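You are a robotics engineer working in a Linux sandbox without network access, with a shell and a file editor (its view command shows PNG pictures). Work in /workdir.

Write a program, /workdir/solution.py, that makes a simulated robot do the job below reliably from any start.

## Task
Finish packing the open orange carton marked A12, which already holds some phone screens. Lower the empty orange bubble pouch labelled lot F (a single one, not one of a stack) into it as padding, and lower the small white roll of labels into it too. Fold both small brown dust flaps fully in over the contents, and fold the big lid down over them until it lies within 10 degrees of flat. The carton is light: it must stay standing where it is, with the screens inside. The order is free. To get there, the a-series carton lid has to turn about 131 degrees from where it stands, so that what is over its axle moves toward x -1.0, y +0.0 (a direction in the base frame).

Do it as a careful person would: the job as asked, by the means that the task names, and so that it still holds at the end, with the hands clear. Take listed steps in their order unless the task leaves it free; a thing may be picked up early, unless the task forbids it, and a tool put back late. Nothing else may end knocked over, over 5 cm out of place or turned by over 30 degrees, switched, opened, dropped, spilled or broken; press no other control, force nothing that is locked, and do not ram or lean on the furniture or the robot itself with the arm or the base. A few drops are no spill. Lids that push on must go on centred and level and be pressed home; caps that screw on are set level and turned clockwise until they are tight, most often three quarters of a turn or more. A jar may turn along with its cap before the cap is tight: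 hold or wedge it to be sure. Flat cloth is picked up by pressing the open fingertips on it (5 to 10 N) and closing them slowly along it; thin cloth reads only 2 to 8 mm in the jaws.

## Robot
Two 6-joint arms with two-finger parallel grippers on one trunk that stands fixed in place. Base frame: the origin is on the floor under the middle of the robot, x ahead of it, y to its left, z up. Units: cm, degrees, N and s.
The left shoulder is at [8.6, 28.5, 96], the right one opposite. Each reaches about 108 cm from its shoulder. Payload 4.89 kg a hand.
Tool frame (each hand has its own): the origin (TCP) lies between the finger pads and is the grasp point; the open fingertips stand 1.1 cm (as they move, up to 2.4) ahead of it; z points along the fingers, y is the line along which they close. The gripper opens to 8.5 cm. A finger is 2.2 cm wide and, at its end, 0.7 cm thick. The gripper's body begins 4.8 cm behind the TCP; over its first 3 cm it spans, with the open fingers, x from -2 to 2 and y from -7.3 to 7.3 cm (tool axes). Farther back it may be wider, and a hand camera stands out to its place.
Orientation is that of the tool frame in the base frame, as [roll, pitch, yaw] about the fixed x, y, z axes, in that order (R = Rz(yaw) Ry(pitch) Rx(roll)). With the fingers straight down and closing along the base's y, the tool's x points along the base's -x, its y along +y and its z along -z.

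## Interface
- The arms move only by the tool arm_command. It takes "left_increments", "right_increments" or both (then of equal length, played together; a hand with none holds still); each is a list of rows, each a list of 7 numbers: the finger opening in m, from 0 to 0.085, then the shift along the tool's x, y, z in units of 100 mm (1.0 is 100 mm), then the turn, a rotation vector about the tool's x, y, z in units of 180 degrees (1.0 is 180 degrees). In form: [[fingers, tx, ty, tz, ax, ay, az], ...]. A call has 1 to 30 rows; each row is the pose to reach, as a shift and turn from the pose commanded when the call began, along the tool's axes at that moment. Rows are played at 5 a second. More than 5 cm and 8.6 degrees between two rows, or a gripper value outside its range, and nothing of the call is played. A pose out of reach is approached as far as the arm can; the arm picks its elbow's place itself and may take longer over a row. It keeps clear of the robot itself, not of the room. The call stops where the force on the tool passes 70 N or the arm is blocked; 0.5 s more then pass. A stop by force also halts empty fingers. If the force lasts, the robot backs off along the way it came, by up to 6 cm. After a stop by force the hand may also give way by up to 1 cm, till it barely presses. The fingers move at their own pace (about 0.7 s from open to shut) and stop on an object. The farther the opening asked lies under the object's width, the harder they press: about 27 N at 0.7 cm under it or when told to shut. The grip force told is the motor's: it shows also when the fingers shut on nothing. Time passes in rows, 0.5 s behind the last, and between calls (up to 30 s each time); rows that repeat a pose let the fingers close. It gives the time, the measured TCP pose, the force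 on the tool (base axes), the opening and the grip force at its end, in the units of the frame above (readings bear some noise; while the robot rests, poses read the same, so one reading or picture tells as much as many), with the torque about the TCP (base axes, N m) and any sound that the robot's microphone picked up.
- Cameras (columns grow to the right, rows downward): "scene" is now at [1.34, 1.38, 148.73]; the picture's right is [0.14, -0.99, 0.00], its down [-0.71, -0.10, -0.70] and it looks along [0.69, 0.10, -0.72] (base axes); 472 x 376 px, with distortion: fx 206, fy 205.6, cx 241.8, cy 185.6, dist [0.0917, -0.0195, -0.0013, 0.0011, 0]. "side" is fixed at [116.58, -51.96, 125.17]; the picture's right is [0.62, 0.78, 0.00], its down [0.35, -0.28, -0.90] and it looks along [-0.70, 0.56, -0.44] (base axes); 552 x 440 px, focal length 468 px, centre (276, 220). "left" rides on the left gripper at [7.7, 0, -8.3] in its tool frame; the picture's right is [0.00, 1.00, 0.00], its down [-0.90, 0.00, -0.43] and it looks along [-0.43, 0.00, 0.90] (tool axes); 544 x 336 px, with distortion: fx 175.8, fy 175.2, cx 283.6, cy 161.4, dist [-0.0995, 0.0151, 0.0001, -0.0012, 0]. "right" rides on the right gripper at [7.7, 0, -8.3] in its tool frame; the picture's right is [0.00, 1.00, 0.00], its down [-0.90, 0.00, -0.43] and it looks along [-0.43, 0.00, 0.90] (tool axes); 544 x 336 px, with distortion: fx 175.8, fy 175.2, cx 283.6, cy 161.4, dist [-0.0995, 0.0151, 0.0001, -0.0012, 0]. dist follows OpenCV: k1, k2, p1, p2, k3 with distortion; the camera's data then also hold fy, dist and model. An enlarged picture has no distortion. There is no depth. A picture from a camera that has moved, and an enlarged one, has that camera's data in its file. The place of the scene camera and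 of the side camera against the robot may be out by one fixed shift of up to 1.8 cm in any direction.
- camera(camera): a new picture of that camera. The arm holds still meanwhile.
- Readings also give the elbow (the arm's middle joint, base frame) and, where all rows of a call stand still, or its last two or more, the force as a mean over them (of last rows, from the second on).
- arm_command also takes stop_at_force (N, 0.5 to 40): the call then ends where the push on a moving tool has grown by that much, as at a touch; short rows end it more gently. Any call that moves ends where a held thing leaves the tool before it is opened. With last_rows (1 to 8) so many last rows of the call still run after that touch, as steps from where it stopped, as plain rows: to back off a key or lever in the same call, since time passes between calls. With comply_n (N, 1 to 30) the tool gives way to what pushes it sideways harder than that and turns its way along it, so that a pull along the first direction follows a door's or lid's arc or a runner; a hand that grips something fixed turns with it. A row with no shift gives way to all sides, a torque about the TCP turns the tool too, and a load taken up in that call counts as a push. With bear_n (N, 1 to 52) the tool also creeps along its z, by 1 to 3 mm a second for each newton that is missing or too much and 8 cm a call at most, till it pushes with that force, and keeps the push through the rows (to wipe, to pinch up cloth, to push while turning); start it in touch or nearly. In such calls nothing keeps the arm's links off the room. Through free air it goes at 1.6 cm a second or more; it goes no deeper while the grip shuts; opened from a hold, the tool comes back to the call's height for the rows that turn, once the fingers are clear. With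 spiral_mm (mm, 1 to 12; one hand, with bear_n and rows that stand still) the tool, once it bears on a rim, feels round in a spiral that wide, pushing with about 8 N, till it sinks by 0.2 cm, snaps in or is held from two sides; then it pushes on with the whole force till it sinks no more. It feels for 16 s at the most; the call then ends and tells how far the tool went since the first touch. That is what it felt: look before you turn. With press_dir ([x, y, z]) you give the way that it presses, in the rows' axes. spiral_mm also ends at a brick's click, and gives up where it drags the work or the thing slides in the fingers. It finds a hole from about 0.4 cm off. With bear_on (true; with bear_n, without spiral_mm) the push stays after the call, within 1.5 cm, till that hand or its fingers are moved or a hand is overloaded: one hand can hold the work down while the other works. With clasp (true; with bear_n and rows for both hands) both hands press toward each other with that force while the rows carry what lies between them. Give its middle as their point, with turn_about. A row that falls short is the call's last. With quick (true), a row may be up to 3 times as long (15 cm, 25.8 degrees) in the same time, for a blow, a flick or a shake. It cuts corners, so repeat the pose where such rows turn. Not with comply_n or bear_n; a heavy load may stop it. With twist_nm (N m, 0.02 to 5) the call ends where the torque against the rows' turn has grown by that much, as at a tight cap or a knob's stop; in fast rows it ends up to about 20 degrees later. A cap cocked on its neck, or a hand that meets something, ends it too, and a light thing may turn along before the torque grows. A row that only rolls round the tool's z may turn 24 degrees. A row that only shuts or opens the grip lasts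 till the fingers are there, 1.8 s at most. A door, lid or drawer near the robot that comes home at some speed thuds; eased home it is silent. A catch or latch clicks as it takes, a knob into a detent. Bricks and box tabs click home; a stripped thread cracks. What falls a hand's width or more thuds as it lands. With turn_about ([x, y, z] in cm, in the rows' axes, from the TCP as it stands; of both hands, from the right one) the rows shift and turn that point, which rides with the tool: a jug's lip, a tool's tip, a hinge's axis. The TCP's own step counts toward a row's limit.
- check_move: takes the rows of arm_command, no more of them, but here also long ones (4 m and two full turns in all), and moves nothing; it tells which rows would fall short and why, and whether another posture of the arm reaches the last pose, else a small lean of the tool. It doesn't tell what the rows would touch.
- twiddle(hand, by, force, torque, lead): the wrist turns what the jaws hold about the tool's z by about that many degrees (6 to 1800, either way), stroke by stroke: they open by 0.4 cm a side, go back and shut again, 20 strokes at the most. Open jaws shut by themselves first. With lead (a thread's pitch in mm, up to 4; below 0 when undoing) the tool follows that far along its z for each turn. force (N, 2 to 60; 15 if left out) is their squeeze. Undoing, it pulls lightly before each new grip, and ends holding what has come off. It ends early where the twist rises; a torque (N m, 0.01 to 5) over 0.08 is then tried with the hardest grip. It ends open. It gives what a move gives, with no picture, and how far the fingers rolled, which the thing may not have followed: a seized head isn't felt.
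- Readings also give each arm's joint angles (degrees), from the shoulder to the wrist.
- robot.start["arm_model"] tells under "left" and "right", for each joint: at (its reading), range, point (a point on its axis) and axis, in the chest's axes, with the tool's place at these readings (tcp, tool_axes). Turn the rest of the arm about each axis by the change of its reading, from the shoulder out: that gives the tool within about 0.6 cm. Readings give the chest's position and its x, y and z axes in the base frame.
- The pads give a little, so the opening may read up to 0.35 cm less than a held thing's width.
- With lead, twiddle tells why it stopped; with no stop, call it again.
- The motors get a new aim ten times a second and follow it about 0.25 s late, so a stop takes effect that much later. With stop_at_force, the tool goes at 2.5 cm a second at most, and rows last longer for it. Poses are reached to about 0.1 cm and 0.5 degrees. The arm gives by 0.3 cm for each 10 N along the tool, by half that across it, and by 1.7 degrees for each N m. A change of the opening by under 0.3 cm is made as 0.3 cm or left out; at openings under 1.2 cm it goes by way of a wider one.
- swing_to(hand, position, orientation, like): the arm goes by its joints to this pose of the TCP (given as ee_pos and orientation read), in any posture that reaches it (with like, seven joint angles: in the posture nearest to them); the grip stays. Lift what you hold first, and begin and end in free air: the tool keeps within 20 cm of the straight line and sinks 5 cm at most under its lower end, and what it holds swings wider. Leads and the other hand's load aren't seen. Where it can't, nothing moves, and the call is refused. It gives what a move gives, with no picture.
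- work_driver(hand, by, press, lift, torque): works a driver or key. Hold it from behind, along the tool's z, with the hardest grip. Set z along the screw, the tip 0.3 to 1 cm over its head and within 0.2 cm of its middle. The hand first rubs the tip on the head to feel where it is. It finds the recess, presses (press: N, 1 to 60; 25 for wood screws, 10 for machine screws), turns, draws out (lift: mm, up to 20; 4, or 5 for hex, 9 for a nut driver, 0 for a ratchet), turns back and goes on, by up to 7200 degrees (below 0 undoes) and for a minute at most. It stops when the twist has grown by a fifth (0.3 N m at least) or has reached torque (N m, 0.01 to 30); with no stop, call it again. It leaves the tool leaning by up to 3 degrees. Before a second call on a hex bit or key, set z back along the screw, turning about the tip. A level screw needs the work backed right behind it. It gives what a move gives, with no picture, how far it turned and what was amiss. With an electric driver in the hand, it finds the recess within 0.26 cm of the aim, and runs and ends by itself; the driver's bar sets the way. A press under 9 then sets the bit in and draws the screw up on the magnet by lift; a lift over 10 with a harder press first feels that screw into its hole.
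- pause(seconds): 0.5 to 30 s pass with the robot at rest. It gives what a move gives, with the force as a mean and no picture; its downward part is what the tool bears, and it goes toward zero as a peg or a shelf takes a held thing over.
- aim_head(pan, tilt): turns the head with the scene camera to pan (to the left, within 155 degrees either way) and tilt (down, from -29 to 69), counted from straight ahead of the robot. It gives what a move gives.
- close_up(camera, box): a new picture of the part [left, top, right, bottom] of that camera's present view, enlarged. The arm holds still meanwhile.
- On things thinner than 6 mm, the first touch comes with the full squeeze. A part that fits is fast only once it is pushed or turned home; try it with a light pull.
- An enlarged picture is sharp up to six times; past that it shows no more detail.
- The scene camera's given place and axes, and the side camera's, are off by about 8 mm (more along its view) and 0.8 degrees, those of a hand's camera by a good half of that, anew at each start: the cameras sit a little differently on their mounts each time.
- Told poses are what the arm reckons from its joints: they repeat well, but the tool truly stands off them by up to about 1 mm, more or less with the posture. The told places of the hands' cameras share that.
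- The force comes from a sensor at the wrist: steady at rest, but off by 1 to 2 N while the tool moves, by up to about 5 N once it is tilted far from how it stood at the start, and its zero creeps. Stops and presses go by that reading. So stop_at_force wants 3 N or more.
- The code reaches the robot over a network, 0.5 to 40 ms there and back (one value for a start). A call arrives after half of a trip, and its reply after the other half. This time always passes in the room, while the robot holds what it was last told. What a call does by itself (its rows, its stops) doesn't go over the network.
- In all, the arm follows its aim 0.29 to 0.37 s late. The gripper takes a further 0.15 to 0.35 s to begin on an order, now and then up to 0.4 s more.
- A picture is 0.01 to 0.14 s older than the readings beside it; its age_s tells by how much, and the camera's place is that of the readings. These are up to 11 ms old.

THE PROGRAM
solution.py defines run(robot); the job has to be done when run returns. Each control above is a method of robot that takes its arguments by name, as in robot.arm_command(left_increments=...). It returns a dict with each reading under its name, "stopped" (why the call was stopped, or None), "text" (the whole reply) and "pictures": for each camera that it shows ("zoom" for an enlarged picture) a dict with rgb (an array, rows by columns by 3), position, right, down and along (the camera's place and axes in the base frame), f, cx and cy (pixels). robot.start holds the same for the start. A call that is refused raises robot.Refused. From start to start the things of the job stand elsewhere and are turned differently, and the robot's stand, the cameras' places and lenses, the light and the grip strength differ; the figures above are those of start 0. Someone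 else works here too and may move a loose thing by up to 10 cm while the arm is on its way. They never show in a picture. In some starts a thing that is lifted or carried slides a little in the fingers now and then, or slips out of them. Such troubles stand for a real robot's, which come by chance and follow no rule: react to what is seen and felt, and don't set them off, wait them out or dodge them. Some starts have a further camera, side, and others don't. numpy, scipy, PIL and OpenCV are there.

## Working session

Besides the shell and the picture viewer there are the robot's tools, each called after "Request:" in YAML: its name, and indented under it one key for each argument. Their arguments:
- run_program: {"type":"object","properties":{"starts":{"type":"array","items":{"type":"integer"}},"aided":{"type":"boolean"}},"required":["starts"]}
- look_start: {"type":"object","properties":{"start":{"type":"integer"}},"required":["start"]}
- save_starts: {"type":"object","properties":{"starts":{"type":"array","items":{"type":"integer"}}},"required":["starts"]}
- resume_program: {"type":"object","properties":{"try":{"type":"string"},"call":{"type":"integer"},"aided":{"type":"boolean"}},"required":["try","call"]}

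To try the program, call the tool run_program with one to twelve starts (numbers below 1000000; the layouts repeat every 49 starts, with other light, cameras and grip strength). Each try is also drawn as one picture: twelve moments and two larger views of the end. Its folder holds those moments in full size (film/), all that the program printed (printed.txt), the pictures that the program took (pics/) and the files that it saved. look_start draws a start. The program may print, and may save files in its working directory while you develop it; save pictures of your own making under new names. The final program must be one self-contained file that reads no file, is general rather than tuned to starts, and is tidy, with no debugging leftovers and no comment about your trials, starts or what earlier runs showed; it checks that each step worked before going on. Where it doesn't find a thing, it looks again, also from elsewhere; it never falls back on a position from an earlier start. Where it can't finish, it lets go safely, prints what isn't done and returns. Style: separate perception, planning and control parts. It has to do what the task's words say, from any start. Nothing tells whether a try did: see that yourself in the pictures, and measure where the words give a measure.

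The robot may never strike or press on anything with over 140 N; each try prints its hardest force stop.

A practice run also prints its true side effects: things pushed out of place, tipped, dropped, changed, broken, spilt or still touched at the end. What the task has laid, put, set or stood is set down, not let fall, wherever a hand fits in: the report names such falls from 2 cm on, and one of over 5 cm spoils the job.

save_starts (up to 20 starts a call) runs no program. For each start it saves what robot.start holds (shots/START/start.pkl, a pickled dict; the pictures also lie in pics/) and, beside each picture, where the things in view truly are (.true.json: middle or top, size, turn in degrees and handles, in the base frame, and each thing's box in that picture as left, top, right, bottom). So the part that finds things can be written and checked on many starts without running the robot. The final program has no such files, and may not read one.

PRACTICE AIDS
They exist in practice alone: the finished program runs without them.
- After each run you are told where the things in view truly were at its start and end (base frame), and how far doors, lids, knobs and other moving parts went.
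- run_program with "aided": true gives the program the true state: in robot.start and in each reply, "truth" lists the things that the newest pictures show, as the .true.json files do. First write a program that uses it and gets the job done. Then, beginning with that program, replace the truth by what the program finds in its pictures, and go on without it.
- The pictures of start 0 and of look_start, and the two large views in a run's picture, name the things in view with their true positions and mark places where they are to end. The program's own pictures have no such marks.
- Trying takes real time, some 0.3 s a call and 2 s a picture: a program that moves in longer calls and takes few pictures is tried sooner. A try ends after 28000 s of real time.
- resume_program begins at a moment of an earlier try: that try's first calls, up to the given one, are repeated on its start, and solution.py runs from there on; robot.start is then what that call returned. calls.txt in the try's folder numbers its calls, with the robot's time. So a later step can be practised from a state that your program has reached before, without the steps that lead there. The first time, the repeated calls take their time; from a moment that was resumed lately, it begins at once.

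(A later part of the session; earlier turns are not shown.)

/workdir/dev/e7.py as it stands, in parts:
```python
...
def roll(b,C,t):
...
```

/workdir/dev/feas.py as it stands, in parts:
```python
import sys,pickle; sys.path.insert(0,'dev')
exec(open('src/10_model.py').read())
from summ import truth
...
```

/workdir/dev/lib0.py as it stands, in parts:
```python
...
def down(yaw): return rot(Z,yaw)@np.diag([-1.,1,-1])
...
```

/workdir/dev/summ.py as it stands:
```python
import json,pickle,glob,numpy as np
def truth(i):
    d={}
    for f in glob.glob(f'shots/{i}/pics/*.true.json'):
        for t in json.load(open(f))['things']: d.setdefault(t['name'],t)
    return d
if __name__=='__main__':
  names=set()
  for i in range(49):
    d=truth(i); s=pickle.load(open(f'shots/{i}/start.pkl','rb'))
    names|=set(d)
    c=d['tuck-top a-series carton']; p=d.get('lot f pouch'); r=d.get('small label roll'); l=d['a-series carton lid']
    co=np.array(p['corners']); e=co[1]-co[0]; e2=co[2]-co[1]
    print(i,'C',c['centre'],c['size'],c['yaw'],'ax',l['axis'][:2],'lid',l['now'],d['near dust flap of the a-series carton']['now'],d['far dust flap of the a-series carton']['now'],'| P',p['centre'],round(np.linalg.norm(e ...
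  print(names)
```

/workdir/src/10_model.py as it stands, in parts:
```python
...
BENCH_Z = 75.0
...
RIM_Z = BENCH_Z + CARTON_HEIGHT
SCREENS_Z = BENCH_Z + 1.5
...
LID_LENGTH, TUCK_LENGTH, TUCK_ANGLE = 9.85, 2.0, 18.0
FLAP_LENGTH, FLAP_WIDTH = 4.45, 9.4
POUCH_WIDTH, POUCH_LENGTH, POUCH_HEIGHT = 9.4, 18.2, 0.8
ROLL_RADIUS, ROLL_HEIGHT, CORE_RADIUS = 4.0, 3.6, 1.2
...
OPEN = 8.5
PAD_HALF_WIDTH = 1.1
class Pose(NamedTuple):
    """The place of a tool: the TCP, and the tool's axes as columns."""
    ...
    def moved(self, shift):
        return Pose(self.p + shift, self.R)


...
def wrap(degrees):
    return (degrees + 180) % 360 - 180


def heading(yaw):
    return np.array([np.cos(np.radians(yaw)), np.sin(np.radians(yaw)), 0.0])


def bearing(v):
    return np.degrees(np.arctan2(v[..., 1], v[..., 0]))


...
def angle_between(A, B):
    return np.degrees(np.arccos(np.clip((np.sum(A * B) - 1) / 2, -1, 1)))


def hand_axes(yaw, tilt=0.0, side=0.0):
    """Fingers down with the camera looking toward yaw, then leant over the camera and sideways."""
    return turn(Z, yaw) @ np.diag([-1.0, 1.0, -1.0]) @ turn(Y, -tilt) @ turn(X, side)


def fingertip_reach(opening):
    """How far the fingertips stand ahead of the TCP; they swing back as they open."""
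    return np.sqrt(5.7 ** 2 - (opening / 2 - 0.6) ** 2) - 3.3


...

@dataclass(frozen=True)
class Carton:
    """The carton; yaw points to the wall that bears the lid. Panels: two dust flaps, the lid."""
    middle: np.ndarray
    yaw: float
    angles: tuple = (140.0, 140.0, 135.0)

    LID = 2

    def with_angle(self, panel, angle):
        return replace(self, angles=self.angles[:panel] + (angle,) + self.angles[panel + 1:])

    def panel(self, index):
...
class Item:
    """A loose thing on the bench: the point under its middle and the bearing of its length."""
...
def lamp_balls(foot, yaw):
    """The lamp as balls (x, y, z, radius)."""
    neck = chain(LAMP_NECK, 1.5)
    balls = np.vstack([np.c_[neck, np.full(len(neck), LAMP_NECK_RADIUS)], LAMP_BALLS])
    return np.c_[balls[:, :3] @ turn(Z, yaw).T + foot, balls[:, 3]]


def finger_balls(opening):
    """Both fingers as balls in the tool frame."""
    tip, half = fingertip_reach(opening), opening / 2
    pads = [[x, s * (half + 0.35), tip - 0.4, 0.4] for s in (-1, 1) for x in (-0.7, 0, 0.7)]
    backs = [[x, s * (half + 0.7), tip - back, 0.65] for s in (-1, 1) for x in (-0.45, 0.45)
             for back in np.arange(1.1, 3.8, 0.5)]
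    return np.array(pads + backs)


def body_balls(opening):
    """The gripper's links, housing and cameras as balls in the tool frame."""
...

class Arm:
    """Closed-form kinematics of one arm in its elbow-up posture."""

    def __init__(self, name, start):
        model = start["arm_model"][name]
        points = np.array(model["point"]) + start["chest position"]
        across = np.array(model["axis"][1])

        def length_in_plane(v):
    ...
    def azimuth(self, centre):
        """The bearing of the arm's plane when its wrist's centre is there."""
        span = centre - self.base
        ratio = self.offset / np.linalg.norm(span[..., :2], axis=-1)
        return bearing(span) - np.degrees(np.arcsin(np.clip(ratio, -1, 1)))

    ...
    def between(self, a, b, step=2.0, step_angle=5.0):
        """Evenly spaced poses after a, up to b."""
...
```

```bash
cd /workdir && cat > src/30_planning.py <<'E'


# ======================================================================================
# Planning
# ======================================================================================

TRANSIT_GAP, WORK_GAP = 2.0, 0.4      # between the hand and the carton or the roll
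LAMP_GAP, ARM_GAP, LINK_GAP = 2.5, 3.0, 3.0
LINK_FLOOR = BENCH_Z + 9.0            # the links stay above the clutter and the chair
AMPLE = 2.0                           # more room than this makes a plan no better
HOVER = 10.0
PINCH_OPENING = 7.0
NO_LOAD = np.zeros((0, 4))


def placed(balls, P, R):
    """Balls of the tool frame at n poses, as (n, m, 4)."""
    middles = np.einsum("nij,mj->nmi", R, balls[:, :3]) + P[:, None]
    return np.dstack([middles, np.broadcast_to(balls[:, 3], middles.shape[:2])])


def gap_to_balls(balls, others):
    gaps = np.full(len(balls), np.inf)
    for x, y, z, radius in others:
        distance = np.sqrt((balls[..., 0] - x) ** 2 + (balls[..., 1] - y) ** 2 + (balls[..., 2] - z) ** 2)
        gaps = np.minimum(gaps, (distance - balls[..., 3]).min(axis=1) - radius)
    return gaps


def gap_to_plates(balls, plates):
    gaps = [(plate.distance(balls[..., :3]) - balls[..., 3]).min(axis=1) for plate in plates]
    return np.min(gaps + [np.full(len(balls), np.inf)], axis=0)


def in_tool_frame(balls, pose):
    return np.c_[(balls[:, :3] - pose.p) @ pose.R, balls[:, 3]]


class Space:
    """The room that one arm, with a given opening and load, has among the known things."""

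    def __init__(self, arm, world, opening, load=NO_LOAD):
        self.arm, self.world = arm, world
        self.body, self.fingers, self.load = body_balls(opening), finger_balls(opening), load
        others = [world.lamp + [0, 0, 0, LAMP_GAP]]
        for other, pose in world.hands.items():
            if other.name != arm.name:
                P, R = pose.p[None], pose.R[None]
                others += [balls[0] + [0, 0, 0, ARM_GAP]
                           for balls in (other.links(P, R)[0], placed(GRIPPER_HULL, P, R))]
        self.obstacles = np.vstack(others)

    def room(self, poses, gap=TRANSIT_GAP, touched=None):
        """For each pose the least spare distance; below zero it cannot be taken.

        touched names what the fingers are to meet there: "roll", or a panel of the carton.
        """
        P, R = np.array([pose.p for pose in poses]), np.array([pose.R for pose in poses])
        links, slack = self.arm.links(P, R)
        room = np.minimum(slack - 0.5, (links[..., 2] - links[..., 3]).min(axis=1) - LINK_FLOOR)
        alive = np.flatnonzero(room > -5)
        P, R, links = P[alive], R[alive], links[alive]
        body = placed(self.body, P, R)
        ends = placed(np.vstack([self.fingers, self.load]), P, R)
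        hand = np.concatenate([body, ends], axis=1)
        weight = TRANSIT_GAP / gap if gap > WORK_GAP else 3.0
        limits = [room[alive], gap_to_balls(np.concatenate([links, hand], axis=1), self.obstacles),
                  2 * ((body[..., 2] - body[..., 3]).min(axis=1) - BENCH_Z - 1.0)]
        if gap > WORK_GAP:
            limits.append((ends[..., 2] - ends[..., 3]).min(axis=1) - BENCH_Z - gap)
        if self.world.carton is not None:
            plates = self.world.carton.plates()
            spared = [plate for index, plate in enumerate(plates) if index != touched]
            limits += [gap_to_plates(links, plates) - LINK_GAP,
                       weight * (gap_to_plates(body, plates) - gap),
                       weight * (gap_to_plates(ends, spared) - gap)]
        if self.world.roll is not None and touched != "roll":
            limits.append(weight * (gap_to_balls(hand, roll_balls(self.world.roll.middle)) - gap))
        room[alive] = np.min(limits, axis=0)
        return room

    def rooms(self, paths, **options):
        """The least room along each of several paths of equal length."""
        return self.room([pose for path in paths for pose in path], **options).reshape(len(paths), -1).min(axis=1)

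    def route(self, start, goal):
        """Corner poses of a short free path from start to goal, or None."""
        ends = self.room([start, goal])
        tolerance = np.minimum(ends, 0) - 0.1
        nodes = [start, goal] + self.waypoints(start, goal)
        places = np.array([node.p for node in nodes])

        def length(i, j):
            return np.linalg.norm(places[i] - places[j]) + 0.08 * angle_between(nodes[i].R, nodes[j].R) + 4

        def free(i, j):
            path = self.arm.between(nodes[i], nodes[j])
            near = np.array([[np.linalg.norm(pose.p - end.p) < 6 for end in (start, goal)] for pose in path])
            return np.all(self.room(path) >= (near * tolerance).min(axis=1))

        to_go = [0 if i == 1 else length(i, 1) for i in range(len(nodes))]
        came_from, queue = {}, [(to_go[0], 0.0, 0, None)]
        for _ in range(1500):
            while queue and queue[0][2] in came_from:
                heapq.heappop(queue)
            if not queue:
                break
            _, spent, node, parent = heapq.heappop(queue)
            if parent is not None and not free(parent, node):
                continue
            came_from[node] = parent
            if node == 1:
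                corners = []
                while node != 0:
                    corners.append(nodes[node])
                    node = came_from[node]
                return corners[::-1]
            for other in range(len(nodes)):
                if other not in came_from:
                    cost = spent + length(node, other)
                    heapq.heappush(queue, (cost + 1.3 * to_go[other], cost, other, node))
        return None

    def waypoints(self, start, goal):
        """Free poses that a route may pass; a load is not carried behind both ends of its way."""
        shifts = [Z * rise - X * back for rise in (0, 5, 10, 16) for back in (0, 8)][1:]
        poses = [end.moved(shift) for end in (start, goal) for shift in shifts]
        poses += [end.moved(-end.R[:, 2] * back) for end in (start, goal) for back in (5, 10)]
        halfway = self.arm.between(start, goal)
        turns = [start.R, goal.R, halfway[len(halfway) // 2].R, hand_axes(0)]
        poses += [Pose(np.array([x, y, z], float), R) for x in (40, 52, 62, 72) for y in range(-45, 46, 15)
                  for z in (97, 107) for R in turns]
        if len(self.load):
            poses = [pose for pose in poses if pose.p[0] > min(start.p[0], goal.p[0]) - 3]
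        return [pose for pose, room in zip(poses, self.room(poses)) if room > 0.3]


class Transfer(NamedTuple):
    """One way to take a thing up and to set it down."""
    cost: float
    arm: Arm
    approach: list      # from the hovering pose to the grasp
    lifted: Pose
    lowering: list      # from over the goal to a little under the expected touch
    load: np.ndarray


def tightness(room):
    return np.where(room < 0, np.inf, 3 * (AMPLE - np.minimum(room, AMPLE)))


def best_pairs(grasps, placings, joint_cost):
    """Transfers from grasps (cost, key, approach, lifted, load) and placings (cost, key, lowering)."""
    for cost, key, *grasp in grasps:
        for place_cost, place_key, lowering in placings:
            total = cost + place_cost + joint_cost(key, place_key)
            if np.isfinite(total):
                yield total, grasp, lowering


def roll_grasps(arm, world):
    """Grasps across the roll. The open fingers come down beside its middle and then slide to it."""
    middle = world.roll.middle + Z * (ROLL_HEIGHT / 2 + 0.6)
    keys = list(itertools.product(range(-180, 180, 15), range(-30, 46, 5), (1, -1)))
    paths, lifts = [], []
    for yaw, tilt, side in keys:
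        grasp = Pose(middle, hand_axes(yaw, tilt))
        beside = grasp.moved(-side * (3.2 + 1.5 * np.sin(np.radians(max(0, -side * tilt)))) * heading(yaw))
        hover = beside.moved(-grasp.R[:, 2] * HOVER)
        paths.append([hover, beside.moved(-grasp.R[:, 2] * 4), beside, grasp])
        lifts.append(grasp.moved(Z * 3.5 - side * 1.5 * heading(yaw)))
    space = Space(arm, world, OPEN)
    rooms = np.minimum(space.rooms(paths, gap=WORK_GAP, touched="roll"), space.room([path[0] for path in paths]))
    rooms = np.minimum(rooms, space.room(lifts, gap=WORK_GAP, touched="roll"))
    return [(tightness(room) + 0.05 * abs(tilt - 10) + (side < 0), (yaw, tilt), path, lifted)
            for (yaw, tilt, side), room, path, lifted in zip(keys, rooms, paths, lifts) if room >= 0]
E
```

```text
(no output)
```

```bash
cd /workdir && python3 - <<'E'
s=open('src/30_planning.py').read()
s=s[:s.index('class Transfer(NamedTuple)')]
s+='''class Transfer(NamedTuple):
    """One way to take a thing up and to set it down in the carton."""
    cost: float
    arm: Arm
    approach: list      # from the hovering pose to the grasp
    lifted: Pose
    lowering: list      # from over the carton to where the thing should touch down
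    load: np.ndarray


def tightness(room):
    return 3 * (AMPLE - min(room, AMPLE))


def cheapest(plans):
    return min(plans, key=lambda plan: plan.cost, default=None)


def roll_hold(base, yaw, tilt):
    return Pose(base + Z * (ROLL_HEIGHT / 2 + 0.6), hand_axes(yaw, tilt))


def pouch_hold(base, yaw, tilt, opening):
    """The pose in which the lowest edge of the fingertips lies on a pouch that lies on base."""
    R = hand_axes(yaw, tilt)
    edge = np.array([PAD_HALF_WIDTH * np.clip(tilt / 10, -1, 1), 0, fingertip_reach(opening)])
    return Pose(base + Z * POUCH_HEIGHT - R @ edge, R)


def roll_grasps(arm, world):
    """By tilt: (cost, approach, lifted). The fingers come down beside the middle and slide to it."""
    keys = list(itertools.product(range(-180, 180, 15), TILTS, (1, -1)))
    paths = []
    for yaw, tilt, side in keys:
        grasp = roll_hold(world.roll.middle, yaw, tilt)
        beside = grasp.moved(-side * 3.2 * heading(yaw))
        hover = beside.moved(-grasp.R[:, 2] * HOVER) if side * tilt > 0 else beside.moved(Z * HOVER)
        paths.append([hover, Pose((hover.p + beside.p) / 2, grasp.R), beside, grasp,
                      grasp.moved(Z * 3.5 - side * 1.5 * heading(yaw))])
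    space = Space(arm, world, OPEN)
    rooms = np.minimum(space.rooms(paths, gap=WORK_GAP, touched="roll"),
                       space.room([path[0] for path in paths]))
    grasps = {}
    for (yaw, tilt, side), path, room in zip(keys, paths, rooms):
        if room >= 0:
            twist = abs(wrap(yaw - arm.azimuth(path[0].p)))
            cost = tightness(room) + 0.04 * abs(tilt - 10) + 0.01 * twist + (side < 0)
            grasps.setdefault(tilt, []).append((cost, path[:-1], path[-1]))
    return {tilt: min(found, key=lambda grasp: grasp[0]) for tilt, found in grasps.items()}


def lowerings(space, rests, rise):
    """For the resting poses that can be reached straight from above: key, cost and path."""
    paths = [[rest.moved(Z * up) for up in np.linspace(rise, 0, 6)] for rest in rests.values()]
    deeper = [path + [path[-1].moved(-Z * 0.4)] for path in paths]
    rooms = np.minimum(space.rooms(deeper, gap=WORK_GAP), space.room([path[0] for path in paths]))
    return [(key, tightness(room), path) for key, room, path in zip(rests, rooms, paths) if room >= 0]


def roll_transfers(arm, world):
    carton = world.carton
    floor = carton.middle + Z * (SCREENS_Z - BENCH_Z)
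    rests = {(flip, tilt): roll_hold(floor, carton.yaw + flip, tilt) for flip in (0, 180) for tilt in TILTS}
    placings = lowerings(Space(arm, replace(world, roll=None), OPEN), rests, rise=13.5)
    for tilt, (cost, approach, lifted) in roll_grasps(arm, world).items():
        load = in_tool_frame(roll_balls(world.roll.middle), approach[-1])
        for (_, rest_tilt), rest_cost, lowering in placings:
            lean = abs(rest_tilt - tilt)
            if lean <= 25:
                yield Transfer(cost + rest_cost + 0.5 * lean, arm, approach, lifted, lowering, load)


def pouch_transfers(arm, world, bed):
    """Pinches along the pouch's length; bed is the height on which it will lie in the carton."""
    carton, pouch = world.carton, world.pouch
    keys = list(itertools.product((-90, 90), (0, -10, 10, -20, 20), TILTS, (0, -1.5, 1.5)))

    def hold(base, yaw, skew, tilt, along, opening):
        return pouch_hold(base + along * heading(yaw + 90), yaw + skew, tilt, opening)

    paths = []
    for quarter, *key in keys:
        grasp = hold(pouch.middle, pouch.yaw + quarter, *key, PINCH_OPENING)
        paths.append([grasp.moved(Z * up) for up in (HOVER + 2, HOVER / 2, 0)])
    space = Space(arm, world, PINCH_OPENING)
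    rooms = np.minimum(space.rooms(paths, gap=WORK_GAP), space.room([path[0] for path in paths]))
    floor = carton.middle + Z * (bed - BENCH_Z)
    rests = {(quarter, *key): hold(floor, carton.yaw + quarter + 90, *key, 1.0) for quarter, *key in keys}
    placings = lowerings(Space(arm, world, 3.0), rests, rise=RIM_Z + 8.5 - bed)
    for (quarter, skew, tilt, along), path, room in zip(keys, paths, rooms):
        if room < 0:
            continue
        cost = tightness(room) + 0.04 * abs(tilt) + 0.15 * abs(skew) + 1.5 * abs(along)
        yaw = pouch.yaw + quarter
        load = in_tool_frame(hanging_pouch_balls(pouch.middle, yaw), hold(pouch.middle, yaw, skew, tilt, along, 1.0))
        for (_, rest_skew, rest_tilt, rest_along), rest_cost, lowering in placings:
            lean = abs(rest_tilt - tilt)
            if (rest_skew, rest_along) == (skew, along) and lean <= 15:
                yield Transfer(cost + rest_cost + 0.5 * lean, arm, path, path[0], lowering, load)


class Fold(NamedTuple):
    """One way to push a panel shut with the closed fingers."""
    cost: float
    arm: Arm
    hover: Pose
    sweep: list         # from behind the open panel to just over the shut one


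def against(plate, radius, along, R):
    """For n orientations, the TCPs that lay the closed fingers on the plate's outer side."""
    fingers = finger_balls(0)
    point = plate.point(radius / plate.half[0] - 1, along)
    P = point - fingertip_reach(0) * R[:, :, 2]
    balls = placed(fingers, P, R)
    local = plate.local(balls[..., :3])
    beyond = np.maximum(np.abs(local[..., :2]) - plate.half[:2], 0)
    reach = balls[..., 3] ** 2 - np.sum(beyond ** 2, axis=-1)
    offset = np.where(reach > 0, np.sqrt(np.abs(reach)) + plate.half[2] - local[..., 2], -np.inf)
    return P + np.outer(offset.max(axis=1), plate.axes[2])


def folds(arm, world, index):
    carton = world.carton
    is_lid = index == Carton.LID
    radius = LID_LENGTH - 1.6 if is_lid else FLAP_LENGTH - 1.1
    start = carton.angles[index]
    angles = np.linspace(start + (12 if is_lid else 18), 10, int(start / 7) + 2)
    keys = list(itertools.product(range(-180, 180, 45), (0, 10, 20, 30), (0, -15, 15)))
    R = np.array([hand_axes(carton.yaw + yaw, tilt, side) for yaw, tilt, side in keys])
    for along in (0, -0.35, 0.35):
        sweeps, rooms = [], np.full(len(keys), np.inf)
        for angle in angles:
            plate = carton.with_angle(index, angle).panel(index)
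            poses = [Pose(p, axes) for p, axes in zip(against(plate, radius, along, R), R)]
            space = Space(arm, replace(world, carton=carton.with_angle(index, min(angle, start))), 0)
            rooms = np.minimum(rooms, space.room(poses, gap=WORK_GAP, touched=index))
            rooms = np.minimum(rooms, 20 * (0.85 - R[:, :, 2] @ plate.axes[2]))
            sweeps.append(poses)
        space = Space(arm, world, 0)
        hovers = [pose.moved(Z * 8.5) for pose in sweeps[0]]
        descents = [[pose.moved(Z * up) for up in (2, 4, 6)] for pose in sweeps[0]]
        rooms = np.min([rooms, space.room(hovers), space.rooms(descents, gap=WORK_GAP)], axis=0)
        for (yaw, tilt, side), room, hover, *sweep in zip(keys, rooms, hovers, *sweeps):
            if room >= 0:
                twist = angle_between(world.hands[arm].R, hover.R)
                cost = tightness(room) + 0.05 * (tilt + abs(side)) + 6 * abs(along) + 0.01 * twist
                yield Fold(cost + (yaw % 90 != 0), arm, hover, sweep)
'''
s=s.replace("PINCH_OPENING = 7.0\n","PINCH_OPENING = 7.0\nTILTS = range(-45, 46, 5)\n")
open('src/30_planning.py','w').write(s)
m=open('src/10_model.py').read()
m=m.replace('''def finger_balls(opening):''','''def roll_balls(base):
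    radius = ROLL_HEIGHT / 2
    return np.array([[*(base + Z * radius + (ROLL_RADIUS + 0.3 - radius) * heading(yaw)), radius]
                     for yaw in range(0, 360, 45)])


def hanging_pouch_balls(base, yaw):
    """A pouch pinched over base, as it will hang; yaw points across it."""
    return np.array([[*(base + across * heading(yaw) + side * out * heading(yaw + 90) + Z * up), 1.5]
                     for across in (-3.3, 0, 3.3) for side in (-1, 1)
                     for out, up in ((0, 2.5), (2.5, -0.5), (4.5, -2.8))])


def finger_balls(opening):''')
m=m.replace('''class Arm:''','''GRIPPER_HULL = np.array([[0, 0, -5.0, 8.5], [5.0, 0, -10.5, 6.0], [0, 0, -12.0, 6.5]])


class Arm:''')
m+='''

@dataclass
class World:
    """What is known: the lamp as balls, the carton, what lies on the bench, each arm's tool pose."""
    hands: dict
    lamp: np.ndarray = field(default_factory=lambda: np.zeros((0, 4)))
    carton: Carton = None
    roll: Item = None
    pouch: Item = None
'''
open('src/10_model.py','w').write(m)
E
cat > dev/feas2.py <<'E'
import sys,pickle,time; sys.path.insert(0,'dev')
exec(open('src/10_model.py').read()+open('src/30_planning.py').read())
from summ import truth
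np.set_printoptions(precision=1,suppress=True,linewidth=170)
s=pickle.load(open('shots/0/start.pkl','rb')); arms=[Arm(n,s) for n in('left','right')]
def world(i):
    d=truth(i); c=d['tuck-top a-series carton']; C=Carton(np.r_[c['centre'][:2],75],c['yaw'],(142.,142.,135.4)); P=np.r_[d['lot f pouch']['centre'][:2],75]; Rr=np.r_[d['small label roll']['centre'][:2],75]
    return World({arms[0]:Pose(np.array([35,55,110.]),hand_axes(0)),arms[1]:Pose(np.array([30,-60,110.]),hand_axes(0))},lamp_balls(P+[58.8-83.9,-51.3+20.5,0],0),C,Item(Rr),Item(P,75.))
def tl(p): 
    R=p.R; yaw=bearing(R[:,1])-90; return f"{wrap(yaw):4.0f}/{np.degrees(np.arctan2(R[:,2]@heading(yaw),-R[2,2])):3.0f}"
def desc(t): return ' '*26 if t is None else f"{t.cost:4.1f} {tl(t.approach[-1])}>{tl(t.lowering[-1])}    "
if __name__=='__main__':
  for i in map(int,sys.argv[1:]) if sys.argv[1:] else range(49):
    w=world(i); t0=time.time()
    o=[desc(cheapest(roll_transfers(a,w))) for a in arms]; w.roll=None
    o+=['|']+[desc(cheapest(pouch_transfers(a,w,80.1))) for a in arms]; t1=time.time()
    for k in range(3):
        f=cheapest(f for a in arms for f in folds(a,w,k)); o.append('None' if f is None else f"{f.arm.name[0]}{f.cost:4.1f} {tl(f.hover)}"); w.carton=w.carton.with_angle(k,0)
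    print(f"{i:2d}",*o,f"{t1-t0:.1f} {time.time()-t1:.1f}",flush=True)
E
export OMP_NUM_THREADS=1; python3 dev/feas2.py 0 1 4 7 9 20 23 29 35 44 45 46
```

```text
 0  0.1  -45/ 10>   0/ 10      0.0    0/ 10>   0/ 10     |                            15.4  -25/ 40> -10/ 30     None None None 3.8 6.2
 1  6.5   60/ 25>   0/ 15      8.0   60/ 20>   0/ 15     |                            16.0  -25/ 40> -10/ 30     None None None 3.8 6.6
 4  0.1  -30/ 10>   0/ 10      0.1   30/ 10>   0/ 10     |                            12.4  -25/ 40> -10/ 30     None None None 3.2 5.5
 7  1.8  -30/  5>  90/  5      0.3   15/  5>  90/  5     |  1.1  -15/ 25>  90/ 25     21.9  -35/ 40>  70/ 30     None None None 3.4 5.9
 9  0.2  -15/ 10>   0/ 10      0.2   15/ 15>   0/ 15     |                            12.4  -25/ 40> -10/ 30     None None None 3.0 5.7
20  0.0  -30/ 10>   0/ 10      0.9  -30/ 15>   0/ 15     |  2.3  -25/ 15> -10/ 15     15.3  -35/-30> 160/-25     None None None 3.7 6.1
23  3.0  -45/ 20>   0/ 15      0.0    0/ 10>   0/ 10     |                            12.4  -25/ 40> -10/ 30     None None None 2.8 5.4
29  0.0  -45/ 10>   0/ 10      0.0    0/ 10>   0/ 10     |  7.7  -25/ 25> -10/ 25     13.2  -25/ 40> -10/ 30     None None None 3.5 6.6
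35                                                       |                                                       None None None 3.0 5.2
44                                                       |                                                       None None None 2.9 6.5
45  3.5  -45/  5>-179/  5                                | 18.4    5/ 40>-159/ 25                                None None None 3.2 6.0
46  0.0  -30/ 10>   0/ 10      2.5  -30/ 15>   0/ 15     |                            16.8  -25/ 40> -10/ 30     None None None 3.4 5.5
```

```bash
cd /workdir && cat > dev/why.py <<'E'
exec(open('dev/feas2.py').read().split("if __name__")[0])
def why(space,poses):
    P, R = np.array([pose.p for pose in poses]), np.array([pose.R for pose in poses])
    links, slack = space.arm.links(P, R); body=placed(space.body,P,R); ends=placed(space.fingers,P,R); hand=np.concatenate([body,ends],1)
    pl=space.world.carton.plates()
    return dict(slack=slack.min(),floor=(links[...,2]-links[...,3]).min()-75,lampL=gap_to_balls(links,space.world.lamp).min(),lampH=gap_to_balls(hand,space.world.lamp).min(),low=(body[...,2]-body[...,3]).min()-75,cL=gap_to_plates(links,pl).min(),cB=gap_to_plates(body,pl).min(),cF=gap_to_plates(ends,pl).min())
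def pr(tag,d): print(tag,' '.join(f"{k}={v:5.1f}" for k,v in d.items()))
if __name__=='__main__':
  for i in (0,9):
    w=world(i); w.roll=None
    for a in arms:
      for yaw,sg in((-15,1),(165,-1)):
        for t in range(0,51,5):
            g=pouch_hold(w.pouch.middle,yaw,sg*t,7)
            pr(f"{i} {a.name} {yaw} {sg*t:3d}",why(Space(a,w,7),[g,g.moved(Z*6),g.moved(Z*12)]))
  for t in range(-45,46,5):
    g=pouch_hold(w.carton.middle+Z*5.1,0,t,1); pr(f"place {t}",why(Space(arms[0],w,3),[g.moved(Z*k) for k in range(0,14)]))
E
python3 dev/why.py
```

```text
0 left -15   0 slack= -9.0 floor= 15.0 lampL=  5.6 lampH= 13.3 low=  4.6 cL=  4.6 cB= 16.2 cF= 18.8
0 left -15   5 slack= -7.3 floor= 15.0 lampL=  4.9 lampH= 12.8 low=  4.6 cL=  4.2 cB= 16.0 cF= 19.2
0 left -15  10 slack= -5.7 floor= 15.0 lampL=  4.1 lampH= 12.4 low=  4.6 cL=  3.6 cB= 16.0 cF= 19.3
0 left -15  15 slack= -3.7 floor= 15.0 lampL=  3.6 lampH= 11.9 low=  4.6 cL=  2.7 cB= 15.8 cF= 19.1
0 left -15  20 slack= -1.7 floor= 14.8 lampL=  3.7 lampH= 11.6 low=  4.5 cL=  2.4 cB= 15.5 cF= 18.9
0 left -15  25 slack=  0.1 floor= 14.2 lampL=  4.5 lampH= 11.5 low=  4.4 cL=  2.8 cB= 15.0 cF= 18.6
0 left -15  30 slack=  1.8 floor= 13.5 lampL=  5.6 lampH= 11.5 low=  4.2 cL=  1.5 cB= 14.4 cF= 18.4
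0 left -15  35 slack=  3.3 floor= 11.7 lampL=  7.0 lampH= 11.8 low=  4.1 cL= -0.3 cB= 13.8 cF= 18.2
0 left -15  40 slack=  4.7 floor=  9.6 lampL=  8.4 lampH= 12.2 low=  3.0 cL= -2.3 cB= 13.3 cF= 18.0
0 left -15  45 slack=  5.4 floor=  7.4 lampL=  9.8 lampH= 12.8 low=  1.9 cL= -3.9 cB= 12.8 cF= 17.8
0 left -15  50 slack=  6.0 floor=  5.1 lampL= 11.4 lampH= 13.5 low=  0.7 cL= -4.3 cB= 12.4 cF= 17.6
0 left 165   0 slack= -9.0 floor= 15.0 lampL=  5.6 lampH= 13.3 low=  4.6 cL=  4.6 cB= 17.2 cF= 18.8
0 left 165  -5 slack= -7.3 floor= 15.0 lampL=  4.9 lampH= 12.8 low=  4.6 cL=  4.2 cB= 17.1 cF= 19.2
0 left 165 -10 slack= -5.7 floor= 15.0 lampL=  4.1 lampH= 12.4 low=  4.6 cL=  3.6 cB= 16.8 cF= 19.3
0 left 165 -15 slack= -3.7 floor= 15.0 lampL=  3.6 lampH= 11.9 low=  4.6 cL=  2.7 cB= 16.2 cF= 19.1
0 left 165 -20 slack= -1.7 floor= 14.8 lampL=  3.7 lampH= 11.6 low=  4.5 cL=  2.4 cB= 15.6 cF= 18.9
0 left 165 -25 slack=  0.1 floor= 14.2 lampL=  4.5 lampH= 11.5 low=  4.4 cL=  2.8 cB= 15.0 cF= 18.6
0 left 165 -30 slack=  1.8 floor= 13.5 lampL=  5.6 lampH= 11.5 low=  4.2 cL=  1.5 cB= 14.4 cF= 18.4
0 left 165 -35 slack=  2.6 floor= 11.7 lampL=  7.0 lampH= 11.8 low=  4.1 cL= -0.3 cB= 13.8 cF= 18.2
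0 left 165 -40 slack=  2.4 floor=  9.6 lampL=  8.4 lampH= 12.2 low=  3.8 cL= -2.3 cB= 13.3 cF= 18.0
0 left 165 -45 slack=  2.2 floor=  7.4 lampL=  9.8 lampH= 12.8 low=  3.6 cL= -3.9 cB= 12.8 cF= 17.8
0 left 165 -50 slack=  2.0 floor=  5.1 lampL= 11.4 lampH= 13.5 low=  3.3 cL= -4.3 cB= 12.4 cF= 17.6
0 right -15   0 slack=  9.8 floor= 15.0 lampL= -4.3 lampH= 13.3 low=  4.6 cL= 19.6 cB= 16.2 cF= 18.8
0 right -15   5 slack= 11.4 floor= 15.0 lampL= -3.3 lampH= 12.8 low=  4.6 cL= 18.9 cB= 16.0 cF= 19.2
0 right -15  10 slack= 12.0 floor= 15.0 lampL= -3.5 lampH= 12.4 low=  4.6 cL= 18.2 cB= 16.0 cF= 19.3
0 right -15  15 slack= 11.9 floor= 15.0 lampL= -3.7 lampH= 11.9 low=  4.6 cL= 17.2 cB= 15.8 cF= 19.1
0 right -15  20 slack= 11.8 floor= 14.8 lampL= -4.4 lampH= 11.6 low=  4.5 cL= 16.3 cB= 15.5 cF= 18.9
0 right -15  25 slack= 11.7 floor= 14.2 lampL= -4.3 lampH= 11.5 low=  4.4 cL= 15.4 cB= 15.0 cF= 18.6
0 right -15  30 slack= 11.6 floor= 13.5 lampL= -2.4 lampH= 11.5 low=  4.2 cL= 14.7 cB= 14.4 cF= 18.4
0 right -15  35 slack= 11.4 floor= 12.0 lampL= -0.5 lampH= 11.8 low=  4.1 cL= 14.0 cB= 13.8 cF= 18.2
0 right -15  40 slack= 11.2 floor=  9.9 lampL=  1.4 lampH= 12.2 low=  3.0 cL= 13.5 cB= 13.3 cF= 18.0
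0 right -15  45 slack= 11.0 floor=  7.6 lampL=  3.3 lampH= 12.8 low=  1.9 cL= 12.7 cB= 12.8 cF= 17.8
0 right -15  50 slack= 10.7 floor=  5.3 lampL=  5.1 lampH= 13.5 low=  0.7 cL= 11.9 cB= 12.4 cF= 17.6
0 right 165   0 slack=  4.0 floor= 15.0 lampL= -4.3 lampH= 13.3 low=  4.6 cL= 19.6 cB= 17.2 cF= 18.8
0 right 165  -5 slack=  4.1 floor= 15.0 lampL= -3.3 lampH= 12.8 low=  4.6 cL= 18.9 cB= 17.1 cF= 19.2
0 right 165 -10 slack=  4.1 floor= 15.0 lampL= -3.5 lampH= 12.4 low=  4.6 cL= 18.2 cB= 16.8 cF= 19.3
0 right 165 -15 slack=  4.2 floor= 15.0 lampL= -3.7 lampH= 11.9 low=  4.6 cL= 17.2 cB= 16.2 cF= 19.1
0 right 165 -20 slack=  4.2 floor= 14.8 lampL= -4.4 lampH= 11.6 low=  4.5 cL= 16.3 cB= 15.6 cF= 18.9
0 right 165 -25 slack=  4.2 floor= 14.2 lampL= -4.3 lampH= 11.5 low=  4.4 cL= 15.4 cB= 15.0 cF= 18.6
0 right 165 -30 slack=  4.1 floor= 13.5 lampL= -2.4 lampH= 11.5 low=  4.2 cL= 14.7 cB= 14.4 cF= 18.4
0 right 165 -35 slack=  4.0 floor= 12.0 lampL= -0.5 lampH= 11.8 low=  4.1 cL= 14.0 cB= 13.8 cF= 18.2
0 right 165 -40 slack=  3.8 floor=  9.9 lampL=  1.4 lampH= 12.2 low=  3.8 cL= 13.5 cB= 13.3 cF= 18.0
0 right 165 -45 slack=  3.6 floor=  7.6 lampL=  3.3 lampH= 12.8 low=  3.6 cL= 12.7 cB= 12.8 cF= 17.8
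0 right 165 -50 slack=  3.3 floor=  5.3 lampL=  5.1 lampH= 13.5 low=  3.3 cL= 11.9 cB= 12.4 cF= 17.6
9 left -15   0 slack=-16.0 floor= 15.0 lampL=  5.7 lampH= 13.3 low=  4.6 cL=  4.5 cB= 11.7 cF= 13.5
9 left -15   5 slack=-14.3 floor= 15.0 lampL=  4.9 lampH= 12.8 low=  4.6 cL=  4.3 cB= 11.6 cF= 13.8
9 left -15  10 slack=-12.7 floor= 15.0 lampL=  4.1 lampH= 12.4 low=  4.6 cL=  4.3 cB= 11.4 cF= 14.0
9 left -15  15 slack=-10.7 floor= 15.0 lampL=  3.6 lampH= 11.9 low=  4.6 cL=  5.0 cB= 10.9 cF= 13.8
9 left -15  20 slack= -8.8 floor= 14.8 lampL=  3.7 lampH= 11.6 low=  4.5 cL=  4.7 cB= 10.5 cF= 13.6
9 left -15  25 slack= -6.9 floor= 14.2 lampL=  4.5 lampH= 11.5 low=  4.4 cL=  3.2 cB= 10.2 cF= 13.5
9 left -15  30 slack= -5.3 floor= 13.5 lampL=  5.6 lampH= 11.5 low=  4.2 cL=  1.6 cB=  9.8 cF= 13.3
9 left -15  35 slack= -3.8 floor= 11.8 lampL=  7.0 lampH= 11.8 low=  4.1 cL= -0.2 cB=  9.4 cF= 13.2
9 left -15  40 slack= -2.5 floor=  9.6 lampL=  8.4 lampH= 12.2 low=  3.0 cL= -1.7 cB=  9.1 cF= 13.1
9 left -15  45 slack= -1.7 floor=  7.4 lampL=  9.8 lampH= 12.8 low=  1.9 cL= -2.4 cB=  8.9 cF= 12.9
9 left -15  50 slack= -1.1 floor=  5.1 lampL= 11.4 lampH= 13.5 low=  0.7 cL= -2.9 cB=  8.7 cF= 12.8
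9 left 165   0 slack=-16.0 floor= 15.0 lampL=  5.7 lampH= 13.3 low=  4.6 cL=  4.5 cB= 11.7 cF= 13.5
9 left 165  -5 slack=-14.3 floor= 15.0 lampL=  4.9 lampH= 12.8 low=  4.6 cL=  4.3 cB= 11.6 cF= 13.8
9 left 165 -10 slack=-12.7 floor= 15.0 lampL=  4.1 lampH= 12.4 low=  4.6 cL=  4.3 cB= 11.4 cF= 14.0
9 left 165 -15 slack=-10.7 floor= 15.0 lampL=  3.6 lampH= 11.9 low=  4.6 cL=  5.0 cB= 10.9 cF= 13.8
9 left 165 -20 slack= -8.8 floor= 14.8 lampL=  3.7 lampH= 11.6 low=  4.5 cL=  4.7 cB= 10.5 cF= 13.6
9 left 165 -25 slack= -6.9 floor= 14.2 lampL=  4.5 lampH= 11.5 low=  4.4 cL=  3.2 cB= 10.2 cF= 13.5
9 left 165 -30 slack= -5.3 floor= 13.5 lampL=  5.6 lampH= 11.5 low=  4.2 cL=  1.6 cB=  9.8 cF= 13.3
9 left 165 -35 slack= -3.8 floor= 11.8 lampL=  7.0 lampH= 11.8 low=  4.1 cL= -0.2 cB=  9.4 cF= 13.2
9 left 165 -40 slack= -2.5 floor=  9.6 lampL=  8.4 lampH= 12.2 low=  3.8 cL= -1.7 cB=  9.1 cF= 13.1
9 left 165 -45 slack= -1.7 floor=  7.4 lampL=  9.8 lampH= 12.8 low=  3.6 cL= -2.4 cB=  8.9 cF= 12.9
9 left 165 -50 slack= -1.1 floor=  5.1 lampL= 11.4 lampH= 13.5 low=  3.3 cL= -2.9 cB=  8.7 cF= 12.8
9 right -15   0 slack=  6.2 floor= 15.0 lampL= -3.8 lampH= 13.3 low=  4.6 cL= 15.0 cB= 11.7 cF= 13.5
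9 right -15   5 slack=  7.8 floor= 15.0 lampL= -3.4 lampH= 12.8 low=  4.6 cL= 14.6 cB= 11.6 cF= 13.8
9 right -15  10 slack=  9.4 floor= 15.0 lampL= -3.8 lampH= 12.4 low=  4.6 cL= 14.1 cB= 11.4 cF= 14.0
9 right -15  15 slack= 11.5 floor= 15.0 lampL= -4.7 lampH= 11.9 low=  4.6 cL= 13.5 cB= 10.9 cF= 13.8
9 right -15  20 slack= 11.9 floor= 14.8 lampL= -4.1 lampH= 11.6 low=  4.5 cL= 13.0 cB= 10.5 cF= 13.6
9 right -15  25 slack= 11.8 floor= 14.2 lampL= -3.1 lampH= 11.5 low=  4.4 cL= 12.4 cB= 10.2 cF= 13.5
9 right -15  30 slack= 11.7 floor= 13.5 lampL= -1.2 lampH= 11.5 low=  4.2 cL= 11.9 cB=  9.8 cF= 13.3
9 right -15  35 slack= 11.6 floor= 11.8 lampL=  0.6 lampH= 11.8 low=  4.1 cL= 11.3 cB=  9.4 cF= 13.2
9 right -15  40 slack= 11.5 floor=  9.7 lampL=  2.5 lampH= 12.2 low=  3.0 cL= 10.7 cB=  9.1 cF= 13.1
9 right -15  45 slack= 11.3 floor=  7.5 lampL=  4.3 lampH= 12.8 low=  1.9 cL= 10.2 cB=  8.9 cF= 12.9
9 right -15  50 slack= 11.2 floor=  5.1 lampL=  6.0 lampH= 13.5 low=  0.7 cL=  9.6 cB=  8.7 cF= 12.8
9 right 165   0 slack=  3.0 floor= 15.0 lampL= -3.8 lampH= 13.3 low=  4.6 cL= 15.0 cB= 11.7 cF= 13.5
9 right 165  -5 slack=  3.1 floor= 15.0 lampL= -3.4 lampH= 12.8 low=  4.6 cL= 14.6 cB= 11.6 cF= 13.8
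9 right 165 -10 slack=  3.1 floor= 15.0 lampL= -3.8 lampH= 12.4 low=  4.6 cL= 14.1 cB= 11.4 cF= 14.0
9 right 165 -15 slack=  3.2 floor= 15.0 lampL= -4.7 lampH= 11.9 low=  4.6 cL= 13.5 cB= 10.9 cF= 13.8
9 right 165 -20 slack=  3.2 floor= 14.8 lampL= -4.1 lampH= 11.6 low=  4.5 cL= 13.0 cB= 10.5 cF= 13.6
9 right 165 -25 slack=  3.2 floor= 14.2 lampL= -3.1 lampH= 11.5 low=  4.4 cL= 12.4 cB= 10.2 cF= 13.5
9 right 165 -30 slack=  3.1 floor= 13.5 lampL= -1.2 lampH= 11.5 low=  4.2 cL= 11.9 cB=  9.8 cF= 13.3
9 right 165 -35 slack=  3.0 floor= 11.8 lampL=  0.6 lampH= 11.8 low=  4.1 cL= 11.3 cB=  9.4 cF= 13.2
9 right 165 -40 slack=  2.8 floor=  9.7 lampL=  2.5 lampH= 12.2 low=  3.8 cL= 10.7 cB=  9.1 cF= 13.1
9 right 165 -45 slack=  2.6 floor=  7.5 lampL=  4.3 lampH= 12.8 low=  3.6 cL= 10.2 cB=  8.9 cF= 12.9
9 right 165 -50 slack=  2.4 floor=  5.1 lampL=  6.0 lampH= 13.5 low=  3.3 cL=  9.6 cB=  8.7 cF= 12.8
place -45 slack=-12.6 floor= 15.0 lampL= 32.6 lampH= 32.9 low=  8.8 cL= -1.9 cB= -3.7 cF=  2.2
place -40 slack=-10.7 floor= 15.0 lampL= 32.3 lampH= 32.6 low=  9.0 cL= -1.7 cB= -2.7 cF=  2.5
place -35 slack= -8.7 floor= 15.0 lampL= 32.0 lampH= 32.3 low=  9.2 cL= -0.6 cB= -2.0 cF=  2.8
place -30 slack= -6.6 floor= 15.0 lampL= 31.6 lampH= 32.0 low=  9.4 cL=  0.7 cB= -1.6 cF=  3.1
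place -25 slack= -4.4 floor= 15.0 lampL= 31.1 lampH= 31.8 low=  9.5 cL=  2.2 cB= -0.5 cF=  3.2
place -20 slack= -2.2 floor= 15.0 lampL= 30.5 lampH= 31.6 low=  9.7 cL=  3.7 cB=  0.6 cF=  3.1
place -15 slack=  0.1 floor= 15.0 lampL= 30.1 lampH= 31.5 low=  9.7 cL=  5.2 cB=  1.6 cF=  3.0
place -10 slack=  2.3 floor= 15.0 lampL= 29.8 lampH= 31.3 low=  9.8 cL=  6.7 cB=  2.7 cF=  2.9
place -5 slack=  4.2 floor= 15.0 lampL= 29.7 lampH= 31.3 low=  9.7 cL=  7.7 cB=  3.2 cF=  3.4
place 0 slack=  6.0 floor= 15.0 lampL= 29.7 lampH= 31.3 low=  9.8 cL=  8.7 cB=  3.6 cF=  3.9
place 5 slack=  7.8 floor= 15.0 lampL= 29.7 lampH= 31.3 low=  9.7 cL=  9.7 cB=  3.5 cF=  3.4
place 10 slack=  9.5 floor= 15.0 lampL= 29.9 lampH= 31.3 low=  9.8 cL= 10.8 cB=  3.4 cF=  2.9
place 15 slack= 11.6 floor= 15.0 lampL= 30.2 lampH= 31.5 low=  9.7 cL= 10.8 cB=  3.1 cF=  3.0
place 20 slack= 11.9 floor= 15.0 lampL= 30.6 lampH= 31.5 low=  9.7 cL= 10.3 cB=  2.6 cF=  3.1
place 25 slack= 11.8 floor= 15.0 lampL= 31.2 lampH= 31.7 low=  9.5 cL=  9.9 cB=  2.0 cF=  3.2
place 30 slack= 11.7 floor= 15.0 lampL= 31.8 lampH= 31.8 low=  9.4 cL=  9.5 cB=  1.4 cF=  3.1
place 35 slack= 11.6 floor= 15.0 lampL= 32.5 lampH= 32.1 low=  9.2 cL=  9.3 cB=  0.8 cF=  2.8
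place 40 slack= 11.4 floor= 15.0 lampL= 33.2 lampH= 32.3 low=  8.7 cL=  9.0 cB=  0.3 cF=  2.5
place 45 slack= 11.3 floor= 13.1 lampL= 33.9 lampH= 32.6 low=  7.5 cL=  8.9 cB= -0.3 cF=  2.2
```

```bash
cd /workdir && cat > /tmp/w2.py <<'E'
exec(open('dev/why.py').read().split("if __name__")[0])
for i in (35,44):
    w=world(i); c=w.carton
    for a in arms:
      for yaw in (-15,0,15,180):
        for t in (-20,-10,-5,0,10,20):
            g=roll_hold(c.middle+Z*1.5,c.yaw+yaw,t)
            pr(f"{i} {a.name} {yaw:4d} {t:3d}",why(Space(a,w,8.5),[g.moved(Z*k) for k in range(0,14)]))
E
python3 /tmp/w2.py
```

```text
Traceback (most recent call last):
  File "/tmp/w2.py", line 1, in <module>
    exec(open('dev/why.py').read().split("if __name__")[0])
    ~~~~^^^^^^^^^^^^^^^^^^^^^^^^^^^^^^^^^^^^^^^^^^^^^^^^^^^
  File "<string>", line 1
    exec(open('dev/feas2.py').read().split("
                                           ^
SyntaxError: unterminated string literal (detected at line 1)
```

Request:
look_start:
  start: 35

```text
time: 0.0
left_ee_pos: [56.99, 20.21, 109.14]
left_orientation: [-180.0, 0.0, -180.0]
left_ft_force: [0.0, 0.0, 0.0]
left_wrist_torque: [0.0, 0.0, 0.0]
left_width: 8.52
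left_finger_force: 0.1
left_joint angles: [9.1, 6.6, 0.0, 90.5, 97.2, 90.0, 9.2]
left_elbow: [10.7, 40.51, 138.19]
right_ee_pos: [53.27, -33.66, 117.49]
right_orientation: [180.0, 0.0, -180.0]
right_ft_force: [0.0, 0.0, 0.0]
right_wrist_torque: [0.0, 0.0, 0.0]
right_width: 8.52
right_finger_force: 0.1
right_joint angles: [-6.2, -4.0, 0.0, 89.1, 85.1, 90.0, -6.2]
right_elbow: [3.1, -40.99, 138.4]
chest position: [0.0, 0.01, 96.0]
chest axes: [[1.0, -0.0002, 0.0], [0.0002, 1.0, 0.0], [0.0, 0.0, 1.0]]
head pan, tilt: [-10.7, 28.1]
pictures: runs/013_start35/pics/000_scene.png, runs/013_start35/pics/000_right.png, runs/013_start35/pics/000_left.png, runs/013_start35/pics/000_side.png
```

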